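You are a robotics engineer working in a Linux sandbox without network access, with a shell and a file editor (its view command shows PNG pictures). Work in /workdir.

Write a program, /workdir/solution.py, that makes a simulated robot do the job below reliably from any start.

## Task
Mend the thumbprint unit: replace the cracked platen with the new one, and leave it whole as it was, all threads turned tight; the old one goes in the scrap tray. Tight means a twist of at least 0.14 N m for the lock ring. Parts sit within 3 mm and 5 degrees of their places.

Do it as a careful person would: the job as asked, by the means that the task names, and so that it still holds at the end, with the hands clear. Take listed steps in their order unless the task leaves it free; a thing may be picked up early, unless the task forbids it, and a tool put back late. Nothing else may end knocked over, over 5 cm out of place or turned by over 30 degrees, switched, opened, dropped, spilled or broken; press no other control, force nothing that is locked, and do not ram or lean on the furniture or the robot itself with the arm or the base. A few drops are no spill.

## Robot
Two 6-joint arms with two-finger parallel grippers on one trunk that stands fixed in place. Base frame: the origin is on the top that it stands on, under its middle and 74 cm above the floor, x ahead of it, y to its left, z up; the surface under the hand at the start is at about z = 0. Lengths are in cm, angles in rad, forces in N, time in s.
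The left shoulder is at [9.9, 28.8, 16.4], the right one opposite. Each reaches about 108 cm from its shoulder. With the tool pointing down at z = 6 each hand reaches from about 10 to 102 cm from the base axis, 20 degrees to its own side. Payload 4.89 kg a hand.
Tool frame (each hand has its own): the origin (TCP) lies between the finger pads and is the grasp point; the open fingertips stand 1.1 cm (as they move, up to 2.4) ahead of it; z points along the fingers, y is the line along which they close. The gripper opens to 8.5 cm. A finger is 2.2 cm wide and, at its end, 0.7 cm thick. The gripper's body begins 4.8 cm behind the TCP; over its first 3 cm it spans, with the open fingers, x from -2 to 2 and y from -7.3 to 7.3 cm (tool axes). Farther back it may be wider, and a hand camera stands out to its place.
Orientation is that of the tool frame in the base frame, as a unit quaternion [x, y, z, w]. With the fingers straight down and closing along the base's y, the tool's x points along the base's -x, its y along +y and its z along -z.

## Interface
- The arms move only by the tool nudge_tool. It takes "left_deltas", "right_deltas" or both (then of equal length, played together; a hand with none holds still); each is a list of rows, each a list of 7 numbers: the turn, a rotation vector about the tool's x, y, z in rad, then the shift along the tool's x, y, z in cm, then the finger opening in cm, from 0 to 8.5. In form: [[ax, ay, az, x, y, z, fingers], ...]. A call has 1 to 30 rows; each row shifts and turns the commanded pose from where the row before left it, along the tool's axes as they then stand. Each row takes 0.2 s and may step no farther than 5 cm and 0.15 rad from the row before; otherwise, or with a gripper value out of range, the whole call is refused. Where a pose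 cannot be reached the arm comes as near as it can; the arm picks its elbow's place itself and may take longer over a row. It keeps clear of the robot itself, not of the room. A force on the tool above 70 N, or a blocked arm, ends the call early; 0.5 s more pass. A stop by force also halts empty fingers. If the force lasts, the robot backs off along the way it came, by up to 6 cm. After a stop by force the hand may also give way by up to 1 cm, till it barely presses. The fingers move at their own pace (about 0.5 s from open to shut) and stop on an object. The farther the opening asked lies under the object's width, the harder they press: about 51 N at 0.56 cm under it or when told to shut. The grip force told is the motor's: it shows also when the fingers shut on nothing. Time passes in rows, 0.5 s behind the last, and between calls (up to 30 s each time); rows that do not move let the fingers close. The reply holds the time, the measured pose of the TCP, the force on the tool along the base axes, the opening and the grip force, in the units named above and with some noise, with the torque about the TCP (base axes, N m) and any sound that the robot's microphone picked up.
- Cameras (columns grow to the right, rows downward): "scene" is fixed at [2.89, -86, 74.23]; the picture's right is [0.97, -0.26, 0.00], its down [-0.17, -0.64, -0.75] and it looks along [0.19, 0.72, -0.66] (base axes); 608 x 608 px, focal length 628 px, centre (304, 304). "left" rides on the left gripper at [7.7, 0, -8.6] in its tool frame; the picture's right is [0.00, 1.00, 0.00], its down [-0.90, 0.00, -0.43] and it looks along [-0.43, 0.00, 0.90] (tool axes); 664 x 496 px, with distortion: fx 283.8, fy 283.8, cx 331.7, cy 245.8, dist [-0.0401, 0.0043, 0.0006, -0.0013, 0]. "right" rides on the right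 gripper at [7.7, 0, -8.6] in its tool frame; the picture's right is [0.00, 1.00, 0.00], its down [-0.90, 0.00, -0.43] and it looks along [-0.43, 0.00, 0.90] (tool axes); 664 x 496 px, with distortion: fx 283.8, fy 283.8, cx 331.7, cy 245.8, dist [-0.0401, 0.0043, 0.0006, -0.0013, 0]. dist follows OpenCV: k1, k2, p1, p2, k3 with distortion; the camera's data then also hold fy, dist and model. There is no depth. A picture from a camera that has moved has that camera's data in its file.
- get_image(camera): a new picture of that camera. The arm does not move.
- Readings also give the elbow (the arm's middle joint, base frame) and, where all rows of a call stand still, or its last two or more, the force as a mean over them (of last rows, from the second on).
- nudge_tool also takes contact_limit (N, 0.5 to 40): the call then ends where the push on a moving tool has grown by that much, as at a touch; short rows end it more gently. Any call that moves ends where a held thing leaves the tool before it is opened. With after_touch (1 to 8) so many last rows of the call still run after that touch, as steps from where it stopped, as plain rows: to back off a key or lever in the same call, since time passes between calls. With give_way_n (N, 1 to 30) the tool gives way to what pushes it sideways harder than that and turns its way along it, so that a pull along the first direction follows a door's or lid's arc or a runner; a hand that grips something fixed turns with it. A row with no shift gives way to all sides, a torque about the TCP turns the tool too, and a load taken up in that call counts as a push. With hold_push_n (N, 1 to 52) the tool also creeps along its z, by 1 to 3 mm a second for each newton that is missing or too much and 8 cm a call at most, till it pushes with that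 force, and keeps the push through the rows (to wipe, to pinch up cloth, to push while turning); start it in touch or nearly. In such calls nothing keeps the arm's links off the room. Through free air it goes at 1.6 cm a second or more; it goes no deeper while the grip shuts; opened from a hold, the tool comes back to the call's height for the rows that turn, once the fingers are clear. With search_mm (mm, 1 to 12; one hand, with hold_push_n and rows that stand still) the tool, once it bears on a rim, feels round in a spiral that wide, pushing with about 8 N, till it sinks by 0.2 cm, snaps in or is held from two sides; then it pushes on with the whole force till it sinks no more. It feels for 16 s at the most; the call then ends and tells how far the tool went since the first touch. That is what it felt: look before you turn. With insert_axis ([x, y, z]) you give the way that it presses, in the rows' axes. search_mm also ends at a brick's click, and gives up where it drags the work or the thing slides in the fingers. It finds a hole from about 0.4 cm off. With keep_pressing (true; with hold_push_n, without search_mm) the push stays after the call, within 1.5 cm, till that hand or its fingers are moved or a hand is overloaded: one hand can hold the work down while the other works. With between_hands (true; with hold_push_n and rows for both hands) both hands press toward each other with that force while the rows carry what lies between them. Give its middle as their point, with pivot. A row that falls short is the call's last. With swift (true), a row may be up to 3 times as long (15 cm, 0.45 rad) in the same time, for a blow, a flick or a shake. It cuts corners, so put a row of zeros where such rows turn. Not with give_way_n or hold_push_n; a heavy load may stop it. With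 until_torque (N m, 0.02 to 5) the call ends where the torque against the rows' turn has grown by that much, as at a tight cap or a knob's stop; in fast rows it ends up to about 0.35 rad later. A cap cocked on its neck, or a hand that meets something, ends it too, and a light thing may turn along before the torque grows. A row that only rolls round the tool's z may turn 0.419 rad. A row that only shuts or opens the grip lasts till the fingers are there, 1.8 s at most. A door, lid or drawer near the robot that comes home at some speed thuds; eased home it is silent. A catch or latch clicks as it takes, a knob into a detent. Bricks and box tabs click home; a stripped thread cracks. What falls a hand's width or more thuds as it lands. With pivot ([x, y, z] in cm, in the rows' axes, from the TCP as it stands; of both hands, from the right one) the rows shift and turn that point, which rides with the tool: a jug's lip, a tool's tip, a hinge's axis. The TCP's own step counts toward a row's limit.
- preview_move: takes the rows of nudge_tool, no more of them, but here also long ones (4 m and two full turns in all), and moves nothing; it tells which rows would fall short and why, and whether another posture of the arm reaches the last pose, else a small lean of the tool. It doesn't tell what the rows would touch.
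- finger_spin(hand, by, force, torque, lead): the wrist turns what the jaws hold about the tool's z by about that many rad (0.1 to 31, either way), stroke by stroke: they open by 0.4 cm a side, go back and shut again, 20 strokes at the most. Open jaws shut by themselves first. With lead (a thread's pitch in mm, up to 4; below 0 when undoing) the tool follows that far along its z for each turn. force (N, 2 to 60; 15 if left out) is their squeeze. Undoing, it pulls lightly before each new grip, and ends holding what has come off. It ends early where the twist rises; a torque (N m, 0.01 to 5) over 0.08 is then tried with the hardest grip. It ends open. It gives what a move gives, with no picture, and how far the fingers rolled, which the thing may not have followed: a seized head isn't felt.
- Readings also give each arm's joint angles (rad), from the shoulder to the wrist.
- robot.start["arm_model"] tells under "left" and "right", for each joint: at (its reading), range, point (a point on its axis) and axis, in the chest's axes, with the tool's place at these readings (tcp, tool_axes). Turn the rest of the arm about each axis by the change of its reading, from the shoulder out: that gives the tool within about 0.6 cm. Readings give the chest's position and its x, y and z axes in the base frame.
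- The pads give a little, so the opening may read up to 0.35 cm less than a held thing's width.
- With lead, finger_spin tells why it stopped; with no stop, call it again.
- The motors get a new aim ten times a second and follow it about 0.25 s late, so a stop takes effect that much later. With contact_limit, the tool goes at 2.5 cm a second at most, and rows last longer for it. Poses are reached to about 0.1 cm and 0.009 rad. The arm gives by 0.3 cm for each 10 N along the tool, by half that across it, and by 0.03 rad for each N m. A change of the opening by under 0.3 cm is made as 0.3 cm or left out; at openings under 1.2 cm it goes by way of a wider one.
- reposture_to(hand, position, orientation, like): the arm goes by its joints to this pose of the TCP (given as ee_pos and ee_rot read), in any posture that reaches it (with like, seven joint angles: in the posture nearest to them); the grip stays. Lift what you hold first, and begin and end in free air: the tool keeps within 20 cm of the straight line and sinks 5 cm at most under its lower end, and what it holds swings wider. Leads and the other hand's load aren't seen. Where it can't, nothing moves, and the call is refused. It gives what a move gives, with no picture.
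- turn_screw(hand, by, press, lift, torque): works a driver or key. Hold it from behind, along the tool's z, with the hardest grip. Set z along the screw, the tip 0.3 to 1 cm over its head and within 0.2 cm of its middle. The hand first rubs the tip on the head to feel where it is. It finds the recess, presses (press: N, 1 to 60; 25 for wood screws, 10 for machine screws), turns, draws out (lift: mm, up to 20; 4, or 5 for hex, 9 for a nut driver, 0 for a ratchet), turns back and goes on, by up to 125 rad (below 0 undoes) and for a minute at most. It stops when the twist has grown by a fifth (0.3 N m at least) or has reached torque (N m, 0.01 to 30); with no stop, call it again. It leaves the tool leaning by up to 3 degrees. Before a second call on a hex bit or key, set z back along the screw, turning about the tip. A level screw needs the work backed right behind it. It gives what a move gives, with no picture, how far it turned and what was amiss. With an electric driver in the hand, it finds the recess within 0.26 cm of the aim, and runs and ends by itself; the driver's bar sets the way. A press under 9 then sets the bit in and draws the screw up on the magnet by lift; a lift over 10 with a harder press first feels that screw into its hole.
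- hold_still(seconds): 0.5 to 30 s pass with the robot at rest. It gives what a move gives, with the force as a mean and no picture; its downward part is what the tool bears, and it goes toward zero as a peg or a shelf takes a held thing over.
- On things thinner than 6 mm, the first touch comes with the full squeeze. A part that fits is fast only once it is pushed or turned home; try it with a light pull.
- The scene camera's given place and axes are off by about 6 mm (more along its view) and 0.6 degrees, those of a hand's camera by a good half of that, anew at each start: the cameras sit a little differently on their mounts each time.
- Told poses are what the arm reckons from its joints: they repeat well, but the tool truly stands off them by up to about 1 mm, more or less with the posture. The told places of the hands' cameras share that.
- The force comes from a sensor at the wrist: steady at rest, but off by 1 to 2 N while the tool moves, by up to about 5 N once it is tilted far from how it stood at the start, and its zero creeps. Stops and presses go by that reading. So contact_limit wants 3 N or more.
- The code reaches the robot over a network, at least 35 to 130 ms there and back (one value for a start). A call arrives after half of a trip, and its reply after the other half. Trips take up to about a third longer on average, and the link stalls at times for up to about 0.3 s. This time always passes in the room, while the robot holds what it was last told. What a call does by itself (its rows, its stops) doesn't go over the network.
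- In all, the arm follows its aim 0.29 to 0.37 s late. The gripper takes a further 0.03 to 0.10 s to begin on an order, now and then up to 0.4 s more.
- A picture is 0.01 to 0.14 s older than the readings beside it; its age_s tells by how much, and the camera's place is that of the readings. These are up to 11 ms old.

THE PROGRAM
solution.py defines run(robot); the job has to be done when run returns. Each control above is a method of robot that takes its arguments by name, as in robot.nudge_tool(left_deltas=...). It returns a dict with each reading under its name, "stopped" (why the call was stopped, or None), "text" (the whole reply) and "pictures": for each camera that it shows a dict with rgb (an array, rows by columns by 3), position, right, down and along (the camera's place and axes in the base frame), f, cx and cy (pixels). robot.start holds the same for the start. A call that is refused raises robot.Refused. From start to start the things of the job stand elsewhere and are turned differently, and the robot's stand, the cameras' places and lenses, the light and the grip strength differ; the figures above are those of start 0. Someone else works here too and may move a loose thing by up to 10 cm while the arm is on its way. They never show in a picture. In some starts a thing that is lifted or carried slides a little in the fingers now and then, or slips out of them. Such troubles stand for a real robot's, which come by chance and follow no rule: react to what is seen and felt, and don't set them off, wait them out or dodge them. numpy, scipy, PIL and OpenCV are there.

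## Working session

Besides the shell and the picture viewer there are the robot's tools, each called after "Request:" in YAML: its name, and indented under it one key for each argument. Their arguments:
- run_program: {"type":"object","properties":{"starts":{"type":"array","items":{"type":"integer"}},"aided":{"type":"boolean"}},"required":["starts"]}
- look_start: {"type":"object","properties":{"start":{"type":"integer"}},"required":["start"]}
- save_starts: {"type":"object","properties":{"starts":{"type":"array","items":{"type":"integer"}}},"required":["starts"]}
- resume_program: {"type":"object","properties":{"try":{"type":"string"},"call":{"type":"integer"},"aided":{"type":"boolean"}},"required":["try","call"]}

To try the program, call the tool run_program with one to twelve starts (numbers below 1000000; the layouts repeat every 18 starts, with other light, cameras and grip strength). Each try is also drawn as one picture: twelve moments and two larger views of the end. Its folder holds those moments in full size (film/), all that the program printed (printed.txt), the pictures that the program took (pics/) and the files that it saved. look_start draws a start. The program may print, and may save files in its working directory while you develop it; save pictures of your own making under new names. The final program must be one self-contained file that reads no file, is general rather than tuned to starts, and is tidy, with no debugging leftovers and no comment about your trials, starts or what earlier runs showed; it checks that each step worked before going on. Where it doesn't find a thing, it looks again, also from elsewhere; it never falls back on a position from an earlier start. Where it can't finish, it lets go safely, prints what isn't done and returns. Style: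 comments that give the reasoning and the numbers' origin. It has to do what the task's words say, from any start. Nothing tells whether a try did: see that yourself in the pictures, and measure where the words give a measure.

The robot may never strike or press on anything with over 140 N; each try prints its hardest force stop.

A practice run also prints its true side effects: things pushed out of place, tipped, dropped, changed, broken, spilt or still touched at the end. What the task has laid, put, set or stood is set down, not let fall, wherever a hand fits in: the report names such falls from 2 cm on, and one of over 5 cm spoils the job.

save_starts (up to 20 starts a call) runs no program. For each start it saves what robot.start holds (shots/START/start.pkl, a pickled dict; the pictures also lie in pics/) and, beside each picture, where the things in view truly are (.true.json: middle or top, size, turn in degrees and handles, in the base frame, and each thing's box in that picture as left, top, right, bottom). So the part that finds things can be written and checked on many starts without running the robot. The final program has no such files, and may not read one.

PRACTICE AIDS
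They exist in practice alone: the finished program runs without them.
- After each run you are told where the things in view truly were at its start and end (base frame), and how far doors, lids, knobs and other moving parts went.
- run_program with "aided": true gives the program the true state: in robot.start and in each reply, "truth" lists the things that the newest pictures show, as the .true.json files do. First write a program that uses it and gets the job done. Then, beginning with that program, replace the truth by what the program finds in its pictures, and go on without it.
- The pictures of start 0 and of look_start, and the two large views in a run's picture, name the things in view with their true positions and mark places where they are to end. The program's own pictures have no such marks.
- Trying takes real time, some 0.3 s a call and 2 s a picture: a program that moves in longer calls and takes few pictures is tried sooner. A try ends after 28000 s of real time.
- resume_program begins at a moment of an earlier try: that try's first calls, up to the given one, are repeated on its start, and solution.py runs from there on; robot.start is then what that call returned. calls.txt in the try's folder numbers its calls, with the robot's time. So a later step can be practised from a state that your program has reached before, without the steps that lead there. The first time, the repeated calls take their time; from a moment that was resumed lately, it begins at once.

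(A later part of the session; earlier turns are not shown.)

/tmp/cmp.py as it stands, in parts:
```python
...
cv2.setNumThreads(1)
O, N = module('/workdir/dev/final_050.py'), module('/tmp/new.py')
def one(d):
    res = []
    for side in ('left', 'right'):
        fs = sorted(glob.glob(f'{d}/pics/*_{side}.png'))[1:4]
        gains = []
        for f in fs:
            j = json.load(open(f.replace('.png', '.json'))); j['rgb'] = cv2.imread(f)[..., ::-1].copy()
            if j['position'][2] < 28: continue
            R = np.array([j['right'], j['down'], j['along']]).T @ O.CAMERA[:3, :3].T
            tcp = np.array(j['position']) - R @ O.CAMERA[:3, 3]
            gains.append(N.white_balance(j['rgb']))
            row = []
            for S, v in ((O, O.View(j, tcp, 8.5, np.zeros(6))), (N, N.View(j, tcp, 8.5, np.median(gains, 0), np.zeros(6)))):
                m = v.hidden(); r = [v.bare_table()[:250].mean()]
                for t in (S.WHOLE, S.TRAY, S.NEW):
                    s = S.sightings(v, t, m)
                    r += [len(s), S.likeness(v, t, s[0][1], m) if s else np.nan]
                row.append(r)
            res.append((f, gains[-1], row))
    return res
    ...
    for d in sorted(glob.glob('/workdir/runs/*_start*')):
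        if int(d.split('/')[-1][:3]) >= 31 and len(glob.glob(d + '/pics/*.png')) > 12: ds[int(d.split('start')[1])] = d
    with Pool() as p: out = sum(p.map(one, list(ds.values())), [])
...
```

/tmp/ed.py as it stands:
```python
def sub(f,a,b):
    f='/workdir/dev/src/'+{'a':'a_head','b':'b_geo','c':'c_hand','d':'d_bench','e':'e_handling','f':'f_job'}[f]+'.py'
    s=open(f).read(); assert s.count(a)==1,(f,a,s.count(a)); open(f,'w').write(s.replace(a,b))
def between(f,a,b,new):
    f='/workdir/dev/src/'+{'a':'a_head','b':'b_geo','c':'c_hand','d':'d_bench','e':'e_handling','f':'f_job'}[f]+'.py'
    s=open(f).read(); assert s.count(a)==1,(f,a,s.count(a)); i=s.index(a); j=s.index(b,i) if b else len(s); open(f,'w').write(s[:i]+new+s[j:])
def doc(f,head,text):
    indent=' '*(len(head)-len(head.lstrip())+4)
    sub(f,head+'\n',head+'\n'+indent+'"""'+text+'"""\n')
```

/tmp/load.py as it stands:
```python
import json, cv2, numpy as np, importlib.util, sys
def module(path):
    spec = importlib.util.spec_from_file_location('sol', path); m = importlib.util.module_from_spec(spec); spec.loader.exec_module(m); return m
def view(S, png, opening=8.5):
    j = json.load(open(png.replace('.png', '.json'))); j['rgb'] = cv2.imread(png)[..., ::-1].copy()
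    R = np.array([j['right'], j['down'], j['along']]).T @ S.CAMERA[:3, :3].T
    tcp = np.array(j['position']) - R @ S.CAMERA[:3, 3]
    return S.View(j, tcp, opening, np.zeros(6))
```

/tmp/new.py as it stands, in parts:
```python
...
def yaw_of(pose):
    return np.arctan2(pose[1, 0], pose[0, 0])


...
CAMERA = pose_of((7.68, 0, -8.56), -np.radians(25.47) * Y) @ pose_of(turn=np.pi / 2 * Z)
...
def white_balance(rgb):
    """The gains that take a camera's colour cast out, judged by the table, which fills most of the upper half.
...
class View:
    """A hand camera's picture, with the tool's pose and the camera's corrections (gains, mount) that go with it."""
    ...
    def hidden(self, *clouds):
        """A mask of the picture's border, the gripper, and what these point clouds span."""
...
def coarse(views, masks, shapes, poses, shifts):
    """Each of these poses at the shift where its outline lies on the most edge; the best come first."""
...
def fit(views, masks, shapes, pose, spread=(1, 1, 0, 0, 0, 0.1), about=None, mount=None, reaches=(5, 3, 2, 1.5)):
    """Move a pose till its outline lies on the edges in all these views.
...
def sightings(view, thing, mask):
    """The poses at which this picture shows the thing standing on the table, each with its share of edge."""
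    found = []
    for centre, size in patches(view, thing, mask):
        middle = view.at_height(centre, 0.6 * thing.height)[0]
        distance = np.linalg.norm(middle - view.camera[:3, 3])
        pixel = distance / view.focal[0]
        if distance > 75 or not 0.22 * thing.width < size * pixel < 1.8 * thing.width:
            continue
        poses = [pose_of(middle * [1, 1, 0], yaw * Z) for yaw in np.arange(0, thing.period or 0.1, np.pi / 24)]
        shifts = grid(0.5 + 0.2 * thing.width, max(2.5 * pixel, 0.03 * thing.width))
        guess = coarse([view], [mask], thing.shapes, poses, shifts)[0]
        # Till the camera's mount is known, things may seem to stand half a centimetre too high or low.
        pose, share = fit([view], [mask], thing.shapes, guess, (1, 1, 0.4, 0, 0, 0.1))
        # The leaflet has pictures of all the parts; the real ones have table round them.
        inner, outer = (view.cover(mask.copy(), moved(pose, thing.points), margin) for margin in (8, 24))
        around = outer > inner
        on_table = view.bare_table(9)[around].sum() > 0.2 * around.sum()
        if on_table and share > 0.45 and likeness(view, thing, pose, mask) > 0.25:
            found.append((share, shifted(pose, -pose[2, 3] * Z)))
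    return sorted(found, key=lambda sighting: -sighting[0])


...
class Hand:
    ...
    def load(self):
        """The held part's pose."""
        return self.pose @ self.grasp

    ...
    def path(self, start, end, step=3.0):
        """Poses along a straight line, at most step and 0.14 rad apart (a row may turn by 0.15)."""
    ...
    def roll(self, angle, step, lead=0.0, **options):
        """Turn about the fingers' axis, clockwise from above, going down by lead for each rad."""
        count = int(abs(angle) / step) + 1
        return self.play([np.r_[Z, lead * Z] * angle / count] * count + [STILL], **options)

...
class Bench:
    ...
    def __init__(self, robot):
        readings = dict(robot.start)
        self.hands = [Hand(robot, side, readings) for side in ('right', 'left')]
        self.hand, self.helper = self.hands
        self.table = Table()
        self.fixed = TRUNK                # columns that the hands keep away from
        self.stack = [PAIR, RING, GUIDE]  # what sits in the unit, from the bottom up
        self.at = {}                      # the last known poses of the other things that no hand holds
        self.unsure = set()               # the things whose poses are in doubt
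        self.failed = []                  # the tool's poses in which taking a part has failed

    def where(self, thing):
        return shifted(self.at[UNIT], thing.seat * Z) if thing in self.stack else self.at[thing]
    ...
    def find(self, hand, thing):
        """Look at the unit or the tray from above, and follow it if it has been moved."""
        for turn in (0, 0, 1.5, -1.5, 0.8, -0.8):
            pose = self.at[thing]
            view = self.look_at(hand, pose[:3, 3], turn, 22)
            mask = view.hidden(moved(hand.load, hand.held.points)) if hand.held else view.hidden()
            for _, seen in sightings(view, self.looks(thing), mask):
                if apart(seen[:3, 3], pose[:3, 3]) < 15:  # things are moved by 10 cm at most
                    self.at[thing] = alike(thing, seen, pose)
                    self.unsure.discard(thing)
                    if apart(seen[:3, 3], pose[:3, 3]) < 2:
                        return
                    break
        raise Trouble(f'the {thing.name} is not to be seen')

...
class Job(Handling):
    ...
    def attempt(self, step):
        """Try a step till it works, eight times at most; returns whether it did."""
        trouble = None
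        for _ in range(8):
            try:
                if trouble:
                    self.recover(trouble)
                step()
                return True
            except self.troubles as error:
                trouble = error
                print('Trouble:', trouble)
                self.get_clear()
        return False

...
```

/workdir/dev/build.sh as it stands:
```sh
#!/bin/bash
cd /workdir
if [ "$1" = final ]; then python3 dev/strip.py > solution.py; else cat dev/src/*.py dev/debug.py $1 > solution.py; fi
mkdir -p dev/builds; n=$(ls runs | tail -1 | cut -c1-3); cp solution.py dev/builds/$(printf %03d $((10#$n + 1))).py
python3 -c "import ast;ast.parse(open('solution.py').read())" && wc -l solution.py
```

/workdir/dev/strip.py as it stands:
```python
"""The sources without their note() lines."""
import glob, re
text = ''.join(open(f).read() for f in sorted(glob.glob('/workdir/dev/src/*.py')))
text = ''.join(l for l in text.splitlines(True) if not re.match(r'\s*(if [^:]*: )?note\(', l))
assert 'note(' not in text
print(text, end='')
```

```bash
cd /workdir && python3 - <<'EOF'
import sys; sys.path.insert(0,'/tmp')
from ed import *
sub('b', '''        guess = coarse([view], [mask], thing.shapes, poses, shifts)[0]
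        # Till the camera's mount is known, things may seem to stand half a centimetre too high or low.
        pose, share = fit([view], [mask], thing.shapes, guess, (1, 1, 0.4, 0, 0, 0.1))
''', '''        # The unit is so nearly square that only a close fit tells which way it lies.
        guesses = coarse([view], [mask], thing.shapes, poses, shifts)[:3]
        # Till the camera's mount is known, things may seem to stand half a centimetre too high or low.
        pose, share = max((fit([view], [mask], thing.shapes, guess, (1, 1, 0.4, 0, 0, 0.1)) for guess in guesses),
                          key=lambda one: one[1])
''')
sub('d', '''        self.failed = []                  # the tool's poses in which taking a part has failed
''', '''        self.failed = []                  # the tool's poses in which taking a part has failed
        self.setbacks = 0                 # how often the present step has gone wrong
''')
sub('d', '''        for turn in (0, 0, 1.5, -1.5, 0.8, -0.8):
            pose = self.at[thing]
''', '''        for turn in np.roll((0, 0, 1.5, -1.5, 0.8, -0.8), -self.setbacks):  # a view that has misled would again
            pose = self.at[thing]
''')
sub('f', '''        trouble = None
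        for _ in range(8):
            try:
''', '''        trouble, self.setbacks = None, 0
        while self.setbacks < 8:
            try:
''')
sub('f', '''                trouble = error
''', '''                trouble, self.setbacks = error, self.setbacks + 1
''')
EOF
python3 dev/strip.py > /tmp/new.py; sed -i "s#module('/workdir/dev/final_050.py')#module('/workdir/dev/final_052.py')#; s#O.View(j, tcp, 8.5, np.zeros(6))#O.View(j, tcp, 8.5, np.median(gains, 0), np.zeros(6))#; s#r = \[v.bare_table()\[:250\].mean()\]#r = [v.bare_table(9)[:250].mean()]#" /tmp/cmp.py; time timeout 570 python3 /tmp/cmp.py | cut -c1-220
```

```text
real	9m30.016s
user	0m0.400s
sys	0m0.046s
```

```bash
cd /workdir && pkill -f cmp.py; sed -i "s#>= 31 and#>= 52 and#" /tmp/cmp.py; time timeout 570 python3 /tmp/cmp.py | cut -c1-220
```

```text
33 starts (198, 2, 7)
old bare pct [0.63 0.63 0.69 0.77]
   unit found 190 multi 0 like [0.37 0.41 0.52 0.74]
   tray found 196 multi 0 like [0.8  0.82 0.85 0.94]
   new found 158 multi 1 like [0.3  0.32 0.54 0.82]
new bare pct [0.63 0.63 0.69 0.77]
   unit found 190 multi 4 like [0.37 0.41 0.52 0.75]
   tray found 198 multi 0 like [0.56 0.79 0.83 0.94]
   new found 158 multi 1 like [0.3  0.32 0.54 0.82]
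052_start229/pics/021_right.png [1.01 1.   1.03] [[0.69, 1.0, 0.68, 0.0, nan, 0.0, nan], [0.69, 1.0, 0.68, 1.0, 0.84, 0.0, nan]]
052_start230/pics/012_left.png [1.03 1.   0.97] [[0.67, 1.0, 0.87, 1.0, 0.96, 1.0, 0.86], [0.67, 2.0, 0.87, 1.0, 0.96, 1.0, 0.86]]
052_start230/pics/013_right.png [0.96 1.   1.02] [[0.76, 1.0, 0.62, 1.0, 0.88, 1.0, 0.72], [0.76, 2.0, 0.62, 1.0, 0.88, 1.0, 0.72]]
053_start183/pics/011_left.png [0.96 1.   1.02] [[0.7, 1.0, 0.85, 1.0, 0.94, 1.0, 0.69], [0.7, 2.0, 0.85, 1.0, 0.94, 1.0, 0.69]]
053_start183/pics/020_right.png [1.07 1.   0.99] [[0.74, 1.0, 0.64, 0.0, nan, 1.0, 0.89], [0.74, 1.0, 0.64, 1.0, 0.56, 1.0, 0.89]]
054_start194/pics/012_right.png [1.05 1.   0.97] [[0.75, 1.0, 0.66, 1.0, 0.96, 1.0, 0.71], [0.75, 2.0, 0.66, 1.0, 0.96, 1.0, 0.71]]
real	3m2.692s
user	5m30.749s
sys	0m4.657s
```

```bash
cd /workdir && cat > /tmp/chk.py <<'EOF'
import sys; sys.path.insert(0,'/tmp')
from load import *
S = module('/tmp/new.py')
for f, t in (('052_start229/pics/021_right', S.TRAY), ('053_start183/pics/020_right', S.TRAY), ('052_start230/pics/012_left', S.WHOLE), ('052_start230/pics/013_right', S.WHOLE), ('053_start183/pics/011_left', S.WHOLE), ('054_start194/pics/012_right', S.WHOLE)):
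    j = json.load(open(f'runs/{f}.json')); j['rgb'] = cv2.imread(f'runs/{f}.png')[..., ::-1].copy()
    R = np.array([j['right'], j['down'], j['along']]).T @ S.CAMERA[:3, :3].T
    v = S.View(j, np.array(j['position']) - R @ S.CAMERA[:3, 3], 8.5, S.white_balance(j['rgb']), np.zeros(6))
    print(f, t.name, [(round(s, 2), p[:2, 3].round(1).tolist(), round(np.degrees(S.yaw_of(p)))) for s, p in S.sightings(v, t, v.hidden())])
EOF
python3 /tmp/chk.py
```

```text
052_start229/pics/021_right scrap tray [(np.float64(0.76), [32.5, 24.7], 90)]
053_start183/pics/020_right scrap tray [(np.float64(0.78), [26.7, 18.3], 90)]
052_start230/pics/012_left unit [(np.float64(0.9), [13.9, -8.8], 85), (np.float64(0.53), [63.4, 41.9], 24)]
052_start230/pics/013_right unit [(np.float64(0.89), [15.1, -8.8], 85), (np.float64(0.58), [43.9, -40.4], 121)]
053_start183/pics/011_left unit [(np.float64(0.98), [24.8, -9.6], 45), (np.float64(0.48), [66.0, 43.4], 24)]
054_start194/pics/012_right unit [(np.float64(0.92), [14.3, -8.8], 85), (np.float64(0.46), [42.9, -39.0], 165)]
```

```bash
cd /workdir && cp -r dev/src dev/old/src_055 && dev/build.sh
```

```text
1671 solution.py
```

Request:
run_program:
  starts: [195,199,200,301,302,303,304,305,306,307,308,309]
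  aided: true

```text
start 195: the program ran to its end; ended at 971 s after 799 calls; force stops 0; side effects: none; picture: runs/055_start195/film.png
truly, at the start (base frame, cm): thumbprint unit middle [22.5, 0.4, 3.2], turned -10.0 degrees; platen middle [15.4, -27.4, 1.6], turned 29.0 degrees; lock ring middle [22.5, 0.4, 7.0], turned -10.0 degrees; finger guide middle [22.5, 0.4, 6.9], turned -10.0 degrees; cracked platen middle [22.5, 0.4, 7.1], turned -10.0 degrees; scrap tray top [32.0, 24.0, 0.4], turned -90.0 degrees; leaflet middle [49.4, -32.2, 13.3], turned -104.0 degrees; scrap tray middle [32.0, 24.0, 1.4], turned -90.0 degrees
truly, at the end (base frame, cm): thumbprint unit middle [22.4, 0.3, 3.2], turned -10.0 degrees; platen middle [22.4, 0.3, 7.1], turned 14.0 degrees; platen seal middle [22.4, 0.3, 7.7], turned -119.0 degrees; lock ring middle [22.4, 0.3, 7.0], turned 9.0 degrees; finger guide middle [22.4, 0.3, 6.9], turned -11.0 degrees; cracked platen middle [32.5, 23.9, 1.8], turned -99.0 degrees; scrap tray top [32.0, 24.0, 0.4], turned -90.0 degrees; leaflet middle [49.4, -32.2, 13.3], turned -104.0 degrees; scrap tray middle [32.0, 24.0, 1.4], turned -90.0 degrees
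Trouble: the lock ring slipped out of the fingers
The unit is mended.
time 971.1 calls 799 pics 82

start 199: the program ran to its end; ended at 897 s after 678 calls; force stops 0; side effects: none; picture: runs/055_start199/film.png
truly, at the start (base frame, cm): thumbprint unit middle [24.0, -4.5, 3.2], turned -31.0 degrees; platen middle [35.2, -17.4, 1.6], turned -25.0 degrees; lock ring middle [24.0, -4.5, 7.0], turned -31.0 degrees; finger guide middle [24.0, -4.5, 6.9], turned -31.0 degrees; cracked platen middle [24.0, -4.5, 7.1], turned -31.0 degrees; leaflet middle [49.1, -36.3, 13.3], turned -89.0 degrees
truly, at the end (base frame, cm): thumbprint unit middle [23.9, -4.5, 3.2], turned -31.0 degrees; platen middle [23.9, -4.5, 7.1], turned -34.0 degrees; platen seal middle [23.9, -4.5, 7.7], turned -146.0 degrees; lock ring middle [23.9, -4.5, 7.0], turned 66.0 degrees; finger guide middle [23.9, -4.5, 6.9], turned -31.0 degrees; cracked platen middle [26.9, 19.4, 1.8], turned -112.0 degrees; scrap tray top [27.0, 19.0, 0.4], turned -90.0 degrees; leaflet middle [49.1, -36.3, 13.3], turned -89.0 degrees
The unit is mended.
time 897.3 calls 678 pics 66

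start 200: the program ran to its end; ended at 854 s after 711 calls; force stops 0; side effects: none; picture: runs/055_start200/film.png
truly, at the start (base frame, cm): thumbprint unit middle [22.3, -5.1, 3.2], turned -98.0 degrees; platen middle [35.9, -18.4, 1.6], turned -102.0 degrees; finger guide middle [22.3, -5.1, 6.9], turned -98.0 degrees; cracked platen middle [22.3, -5.1, 7.1], turned -98.0 degrees; leaflet middle [42.6, -44.8, 13.3], turned -99.0 degrees
truly, at the end (base frame, cm): thumbprint unit middle [22.2, -5.2, 3.2], turned -98.0 degrees; platen middle [22.2, -5.2, 7.1], turned -106.0 degrees; platen seal middle [22.1, -5.2, 7.7], turned 150.0 degrees; lock ring middle [22.2, -5.2, 7.0], turned -41.0 degrees; finger guide middle [22.2, -5.2, 6.9], turned -98.0 degrees; cracked platen middle [17.6, 18.5, 1.8], turned -32.0 degrees; scrap tray top [17.0, 19.0, 0.4], turned -90.0 degrees; leaflet middle [42.6, -44.8, 13.3], turned -99.0 degrees
The unit is mended.
time 854.4 calls 711 pics 65

start 301: the program ran to its end; ended at 964 s after 753 calls; force stops 0; side effects: none; picture: runs/055_start301/film.png
truly, at the start (base frame, cm): thumbprint unit middle [20.7, 3.1, 3.2], turned -68.0 degrees; platen middle [31.8, -26.2, 1.6], turned -120.0 degrees; lock ring middle [20.7, 3.1, 7.0], turned -68.0 degrees; finger guide middle [20.7, 3.1, 6.9], turned -68.0 degrees; cracked platen middle [20.7, 3.1, 7.1], turned -68.0 degrees; leaflet middle [49.8, -34.1, 13.3], turned -84.0 degrees; scrap tray middle [32.0, 24.0, 1.4], turned -90.0 degrees
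truly, at the end (base frame, cm): thumbprint unit middle [20.6, 3.0, 3.2], turned -68.0 degrees; platen seal middle [20.6, 3.0, 7.7], turned -158.0 degrees; lock ring middle [20.6, 3.0, 7.0], turned -18.0 degrees; cracked platen middle [32.0, 24.1, 1.8], turned -100.0 degrees; scrap tray top [32.0, 24.0, 0.4], turned -90.0 degrees; leaflet middle [49.8, -34.1, 13.3], turned -84.0 degrees; scrap tray middle [32.0, 24.0, 1.4], turned -90.0 degrees
Trouble: the seal with the cracked platen slipped out of the fingers
The unit is mended.
time 964.2 calls 753 pics 77

start 302: the program ran to its end; ended at 1051 s after 904 calls; force stops 0; side effects: none; picture: runs/055_start302/film.png
truly, at the start (base frame, cm): thumbprint unit middle [14.7, -8.9, 3.2], turned -95.0 degrees; platen middle [27.7, -9.3, 1.6], turned 50.0 degrees; lock ring middle [14.7, -8.9, 7.0], turned -95.0 degrees; finger guide middle [14.7, -8.9, 6.9], turned -95.0 degrees; cracked platen middle [14.7, -8.9, 7.1], turned -95.0 degrees; scrap tray top [22.0, 14.0, 0.4], turned -90.0 degrees; leaflet middle [45.9, -43.6, 13.3], turned -104.0 degrees
truly, at the end (base frame, cm): thumbprint unit middle [14.6, -8.9, 3.2], turned -94.0 degrees; platen middle [14.6, -9.0, 7.1], turned 49.0 degrees; platen seal middle [14.6, -9.0, 7.7], turned -24.0 degrees; lock ring middle [14.6, -8.9, 7.0], turned -139.0 degrees; finger guide middle [14.6, -8.9, 6.9], turned -94.0 degrees; cracked platen middle [22.0, 14.2, 1.8], turned 54.0 degrees; scrap tray top [22.0, 14.0, 0.4], turned -90.0 degrees; leaflet middle [45.9, -43.6, 13.3], turned -104.0 degrees
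Trouble: the lock ring slipped out of the fingers
Trouble: the new platen is not where it was
The unit is mended.
time 1051.1 calls 904 pics 98

start 303: the program ran to its end; ended at 889 s after 741 calls; force stops 0; side effects: none; picture: runs/055_start303/film.png
truly, at the start (base frame, cm): thumbprint unit middle [22.5, 0.4, 3.2], turned -10.0 degrees; platen middle [15.4, -27.4, 1.6], turned 29.0 degrees; finger guide middle [22.5, 0.4, 6.9], turned -10.0 degrees; cracked platen middle [22.5, 0.4, 7.1], turned -10.0 degrees; scrap tray top [32.0, 24.0, 0.4], turned -90.0 degrees; leaflet middle [49.4, -32.2, 13.3], turned -104.0 degrees; scrap tray middle [32.0, 24.0, 1.4], turned -90.0 degrees
truly, at the end (base frame, cm): thumbprint unit middle [22.5, 0.4, 3.2], turned -10.0 degrees; platen seal middle [22.5, 0.4, 7.7], turned -123.0 degrees; lock ring middle [22.5, 0.4, 7.0], turned 86.0 degrees; finger guide middle [22.5, 0.4, 6.9], turned -10.0 degrees; cracked platen middle [32.5, 24.0, 1.8], turned -99.0 degrees; scrap tray top [32.0, 24.0, 0.4], turned -90.0 degrees; leaflet middle [49.4, -32.2, 13.3], turned -104.0 degrees; scrap tray middle [32.0, 24.0, 1.4], turned -90.0 degrees
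The unit is mended.
time 888.5 calls 741 pics 68

start 304: the program ran to its end; ended at 422 s after 300 calls; force stops 0; side effects: none; picture: runs/055_start304/film.png
truly, at the start (base frame, cm): thumbprint unit middle [31.8, -10.6, 3.2], turned -6.0 degrees; platen middle [12.9, -10.9, 1.6], turned 151.0 degrees; lock ring middle [31.8, -10.6, 7.0], turned -6.0 degrees; finger guide middle [31.8, -10.6, 6.9], turned -6.0 degrees; cracked platen middle [31.8, -10.6, 7.1], turned -6.0 degrees; scrap tray top [27.0, 19.0, 0.4], turned -90.0 degrees; leaflet middle [56.3, -41.5, 13.3], turned -92.0 degrees
truly, at the end (base frame, cm): thumbprint unit middle [31.8, -10.6, 3.2], turned -6.0 degrees; platen middle [12.9, -10.9, 1.6], turned 151.0 degrees; lock ring middle [31.8, -10.6, 7.0], turned -6.0 degrees; finger guide middle [34.7, -21.4, 1.9], turned -2.0 degrees; cracked platen middle [31.8, -10.6, 7.1], turned -6.0 degrees; scrap tray top [27.0, 19.0, 0.4], turned -90.0 degrees; leaflet middle [56.3, -41.5, 13.3], turned -92.0 degrees; scrap tray middle [27.0, 19.0, 1.4], turned -90.0 degrees
Trouble: the finger guide slipped out of the fingers
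Trouble: the finger guide is not where it was
Trouble: the right hand cannot get to where it is needed
Trouble: the left hand cannot get to where it is needed
Trouble: the right hand cannot get to where it is needed
Trouble: the left hand cannot get to where it is needed
Trouble: the right hand cannot get to where it is needed
Trouble: the left hand cannot get to where it is needed
Not done: take off the finger guide; undo the lock ring; take the cracked platen out; lay the cracked platen in the tray; set the seal aside; put in the new platen; put in the seal; put in the lock ring; put in the finger guide
time 422.1 calls 300 pics 56

start 305: the program ran to its end; ended at 842 s after 715 calls; force stops 0; side effects: none; picture: runs/055_start305/film.png
truly, at the start (base frame, cm): thumbprint unit middle [19.3, 3.5, 3.2], turned -115.0 degrees; platen middle [35.9, -18.2, 1.6], turned 66.0 degrees; finger guide middle [19.3, 3.5, 6.9], turned -115.0 degrees; cracked platen middle [19.3, 3.5, 7.1], turned -115.0 degrees; scrap tray top [32.0, 24.0, 0.4], turned -90.0 degrees; scrap tray middle [32.0, 24.0, 1.4], turned -90.0 degrees; leaflet middle [55.3, -37.3, 13.3], turned -96.0 degrees
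truly, at the end (base frame, cm): thumbprint unit middle [19.2, 3.4, 3.2], turned -115.0 degrees; platen middle [19.3, 3.4, 7.1], turned 63.0 degrees; lock ring middle [19.2, 3.4, 7.0], turned -18.0 degrees; finger guide middle [19.2, 3.4, 6.9], turned -116.0 degrees; cracked platen middle [31.9, 24.2, 1.8], turned -99.0 degrees; scrap tray top [32.0, 24.0, 0.4], turned -90.0 degrees; leaflet middle [55.3, -37.3, 13.3], turned -96.0 degrees; scrap tray middle [32.0, 24.0, 1.4], turned -90.0 degrees
The unit is mended.
time 842.2 calls 715 pics 66

start 306: the program ran to its end; ended at 966 s after 768 calls; force stops 0; side effects: none; picture: runs/055_start306/film.png
truly, at the start (base frame, cm): thumbprint unit middle [15.6, 0.4, 3.2], turned -126.0 degrees; platen middle [24.9, -15.1, 1.6], turned -26.0 degrees; finger guide middle [15.6, 0.4, 6.9], turned -126.0 degrees; cracked platen middle [15.6, 0.4, 7.1], turned -126.0 degrees; scrap tray top [22.0, 29.0, 0.4], turned -90.0 degrees; leaflet middle [50.8, -33.1, 13.3], turned -89.0 degrees
truly, at the end (base frame, cm): thumbprint unit middle [15.5, 0.3, 3.2], turned -126.0 degrees; platen seal middle [15.5, 0.2, 7.7], turned 121.0 degrees; finger guide middle [15.5, 0.3, 6.9], turned -126.0 degrees; cracked platen middle [22.7, 29.5, 1.8], turned 46.0 degrees; scrap tray top [22.0, 29.0, 0.4], turned -90.0 degrees; leaflet middle [50.8, -33.1, 13.3], turned -89.0 degrees; scrap tray middle [22.0, 29.0, 1.4], turned -90.0 degrees
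Trouble: the lock ring is not where it was
The unit is mended.
time 966.0 calls 768 pics 78

start 307: the program ran to its end; ended at 1009 s after 812 calls; force stops 0; side effects: none; picture: runs/055_start307/film.png
truly, at the start (base frame, cm): thumbprint unit middle [24.0, -4.5, 3.2], turned -31.0 degrees; platen middle [35.2, -17.4, 1.6], turned -25.0 degrees; lock ring middle [24.0, -4.5, 7.0], turned -31.0 degrees; finger guide middle [24.0, -4.5, 6.9], turned -31.0 degrees; cracked platen middle [24.0, -4.5, 7.1], turned -31.0 degrees; scrap tray top [27.0, 19.0, 0.4], turned -90.0 degrees; leaflet middle [49.1, -36.3, 13.3], turned -89.0 degrees; scrap tray middle [27.0, 19.0, 1.4], turned -90.0 degrees
truly, at the end (base frame, cm): thumbprint unit middle [23.9, -4.5, 3.2], turned -31.0 degrees; platen middle [23.9, -4.5, 7.1], turned -17.0 degrees; platen seal middle [23.9, -4.5, 7.7], turned -121.0 degrees; lock ring middle [23.9, -4.5, 7.0], turned 68.0 degrees; finger guide middle [23.9, -4.5, 6.9], turned -32.0 degrees; cracked platen middle [27.1, 19.1, 1.8], turned -112.0 degrees; scrap tray top [27.0, 19.0, 0.4], turned -90.0 degrees; leaflet middle [49.1, -36.3, 13.3], turned -89.0 degrees; scrap tray middle [27.0, 19.0, 1.4], turned -90.0 degrees
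Trouble: the seal with the cracked platen slipped out of the fingers
Trouble: the new platen is not where it was
The unit is mended.
time 1008.5 calls 812 pics 86

start 308: the program ran to its end; ended at 908 s after 728 calls; force stops 0; side effects: none; picture: runs/055_start308/film.png
truly, at the start (base frame, cm): thumbprint unit middle [22.3, -5.1, 3.2], turned -98.0 degrees; platen middle [35.9, -18.4, 1.6], turned -102.0 degrees; finger guide middle [22.3, -5.1, 6.9], turned -98.0 degrees; cracked platen middle [22.3, -5.1, 7.1], turned -98.0 degrees; scrap tray top [17.0, 19.0, 0.4], turned -90.0 degrees; leaflet middle [42.6, -44.8, 13.3], turned -99.0 degrees
truly, at the end (base frame, cm): thumbprint unit middle [22.1, -5.3, 3.2], turned -98.0 degrees; platen middle [22.1, -5.3, 7.1], turned -85.0 degrees; lock ring middle [22.1, -5.3, 7.0], turned -45.0 degrees; finger guide middle [22.1, -5.3, 6.9], turned -98.0 degrees; cracked platen middle [16.8, 18.9, 1.8], turned -11.0 degrees; scrap tray top [17.0, 19.0, 0.4], turned -90.0 degrees; leaflet middle [42.6, -44.8, 13.3], turned -99.0 degrees
The unit is mended.
time 907.9 calls 728 pics 67

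start 309: the program ran to its end; ended at 1156 s after 928 calls; force stops 0; side effects: none; picture: runs/055_start309/film.png
truly, at the start (base frame, cm): thumbprint unit middle [25.0, -8.9, 3.2], turned -135.0 degrees; platen middle [26.5, -26.2, 1.6], turned -70.0 degrees; lock ring middle [25.0, -8.9, 7.0], turned -135.0 degrees; finger guide middle [25.0, -8.9, 6.9], turned -135.0 degrees; cracked platen middle [25.0, -8.9, 7.1], turned -135.0 degrees; scrap tray top [27.0, 19.0, 0.4], turned -90.0 degrees; leaflet middle [50.3, -31.5, 13.3], turned -78.0 degrees; scrap tray middle [27.0, 19.0, 1.4], turned -90.0 degrees
truly, at the end (base frame, cm): thumbprint unit middle [24.8, -9.0, 3.2], turned -135.0 degrees; platen middle [24.7, -9.0, 7.1], turned -63.0 degrees; platen seal middle [24.8, -9.0, 7.7], turned 133.0 degrees; lock ring middle [24.8, -9.0, 7.0], turned -55.0 degrees; finger guide middle [24.8, -9.0, 6.9], turned -135.0 degrees; cracked platen middle [26.6, 18.7, 1.8], turned -113.0 degrees; scrap tray top [27.0, 19.0, 0.4], turned -90.0 degrees; leaflet middle [50.3, -31.5, 13.3], turned -78.0 degrees; scrap tray middle [27.0, 19.0, 1.4], turned -90.0 degrees
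Trouble: the new platen slipped out of the fingers
The unit is mended.
time 1155.8 calls 928 pics 102
```

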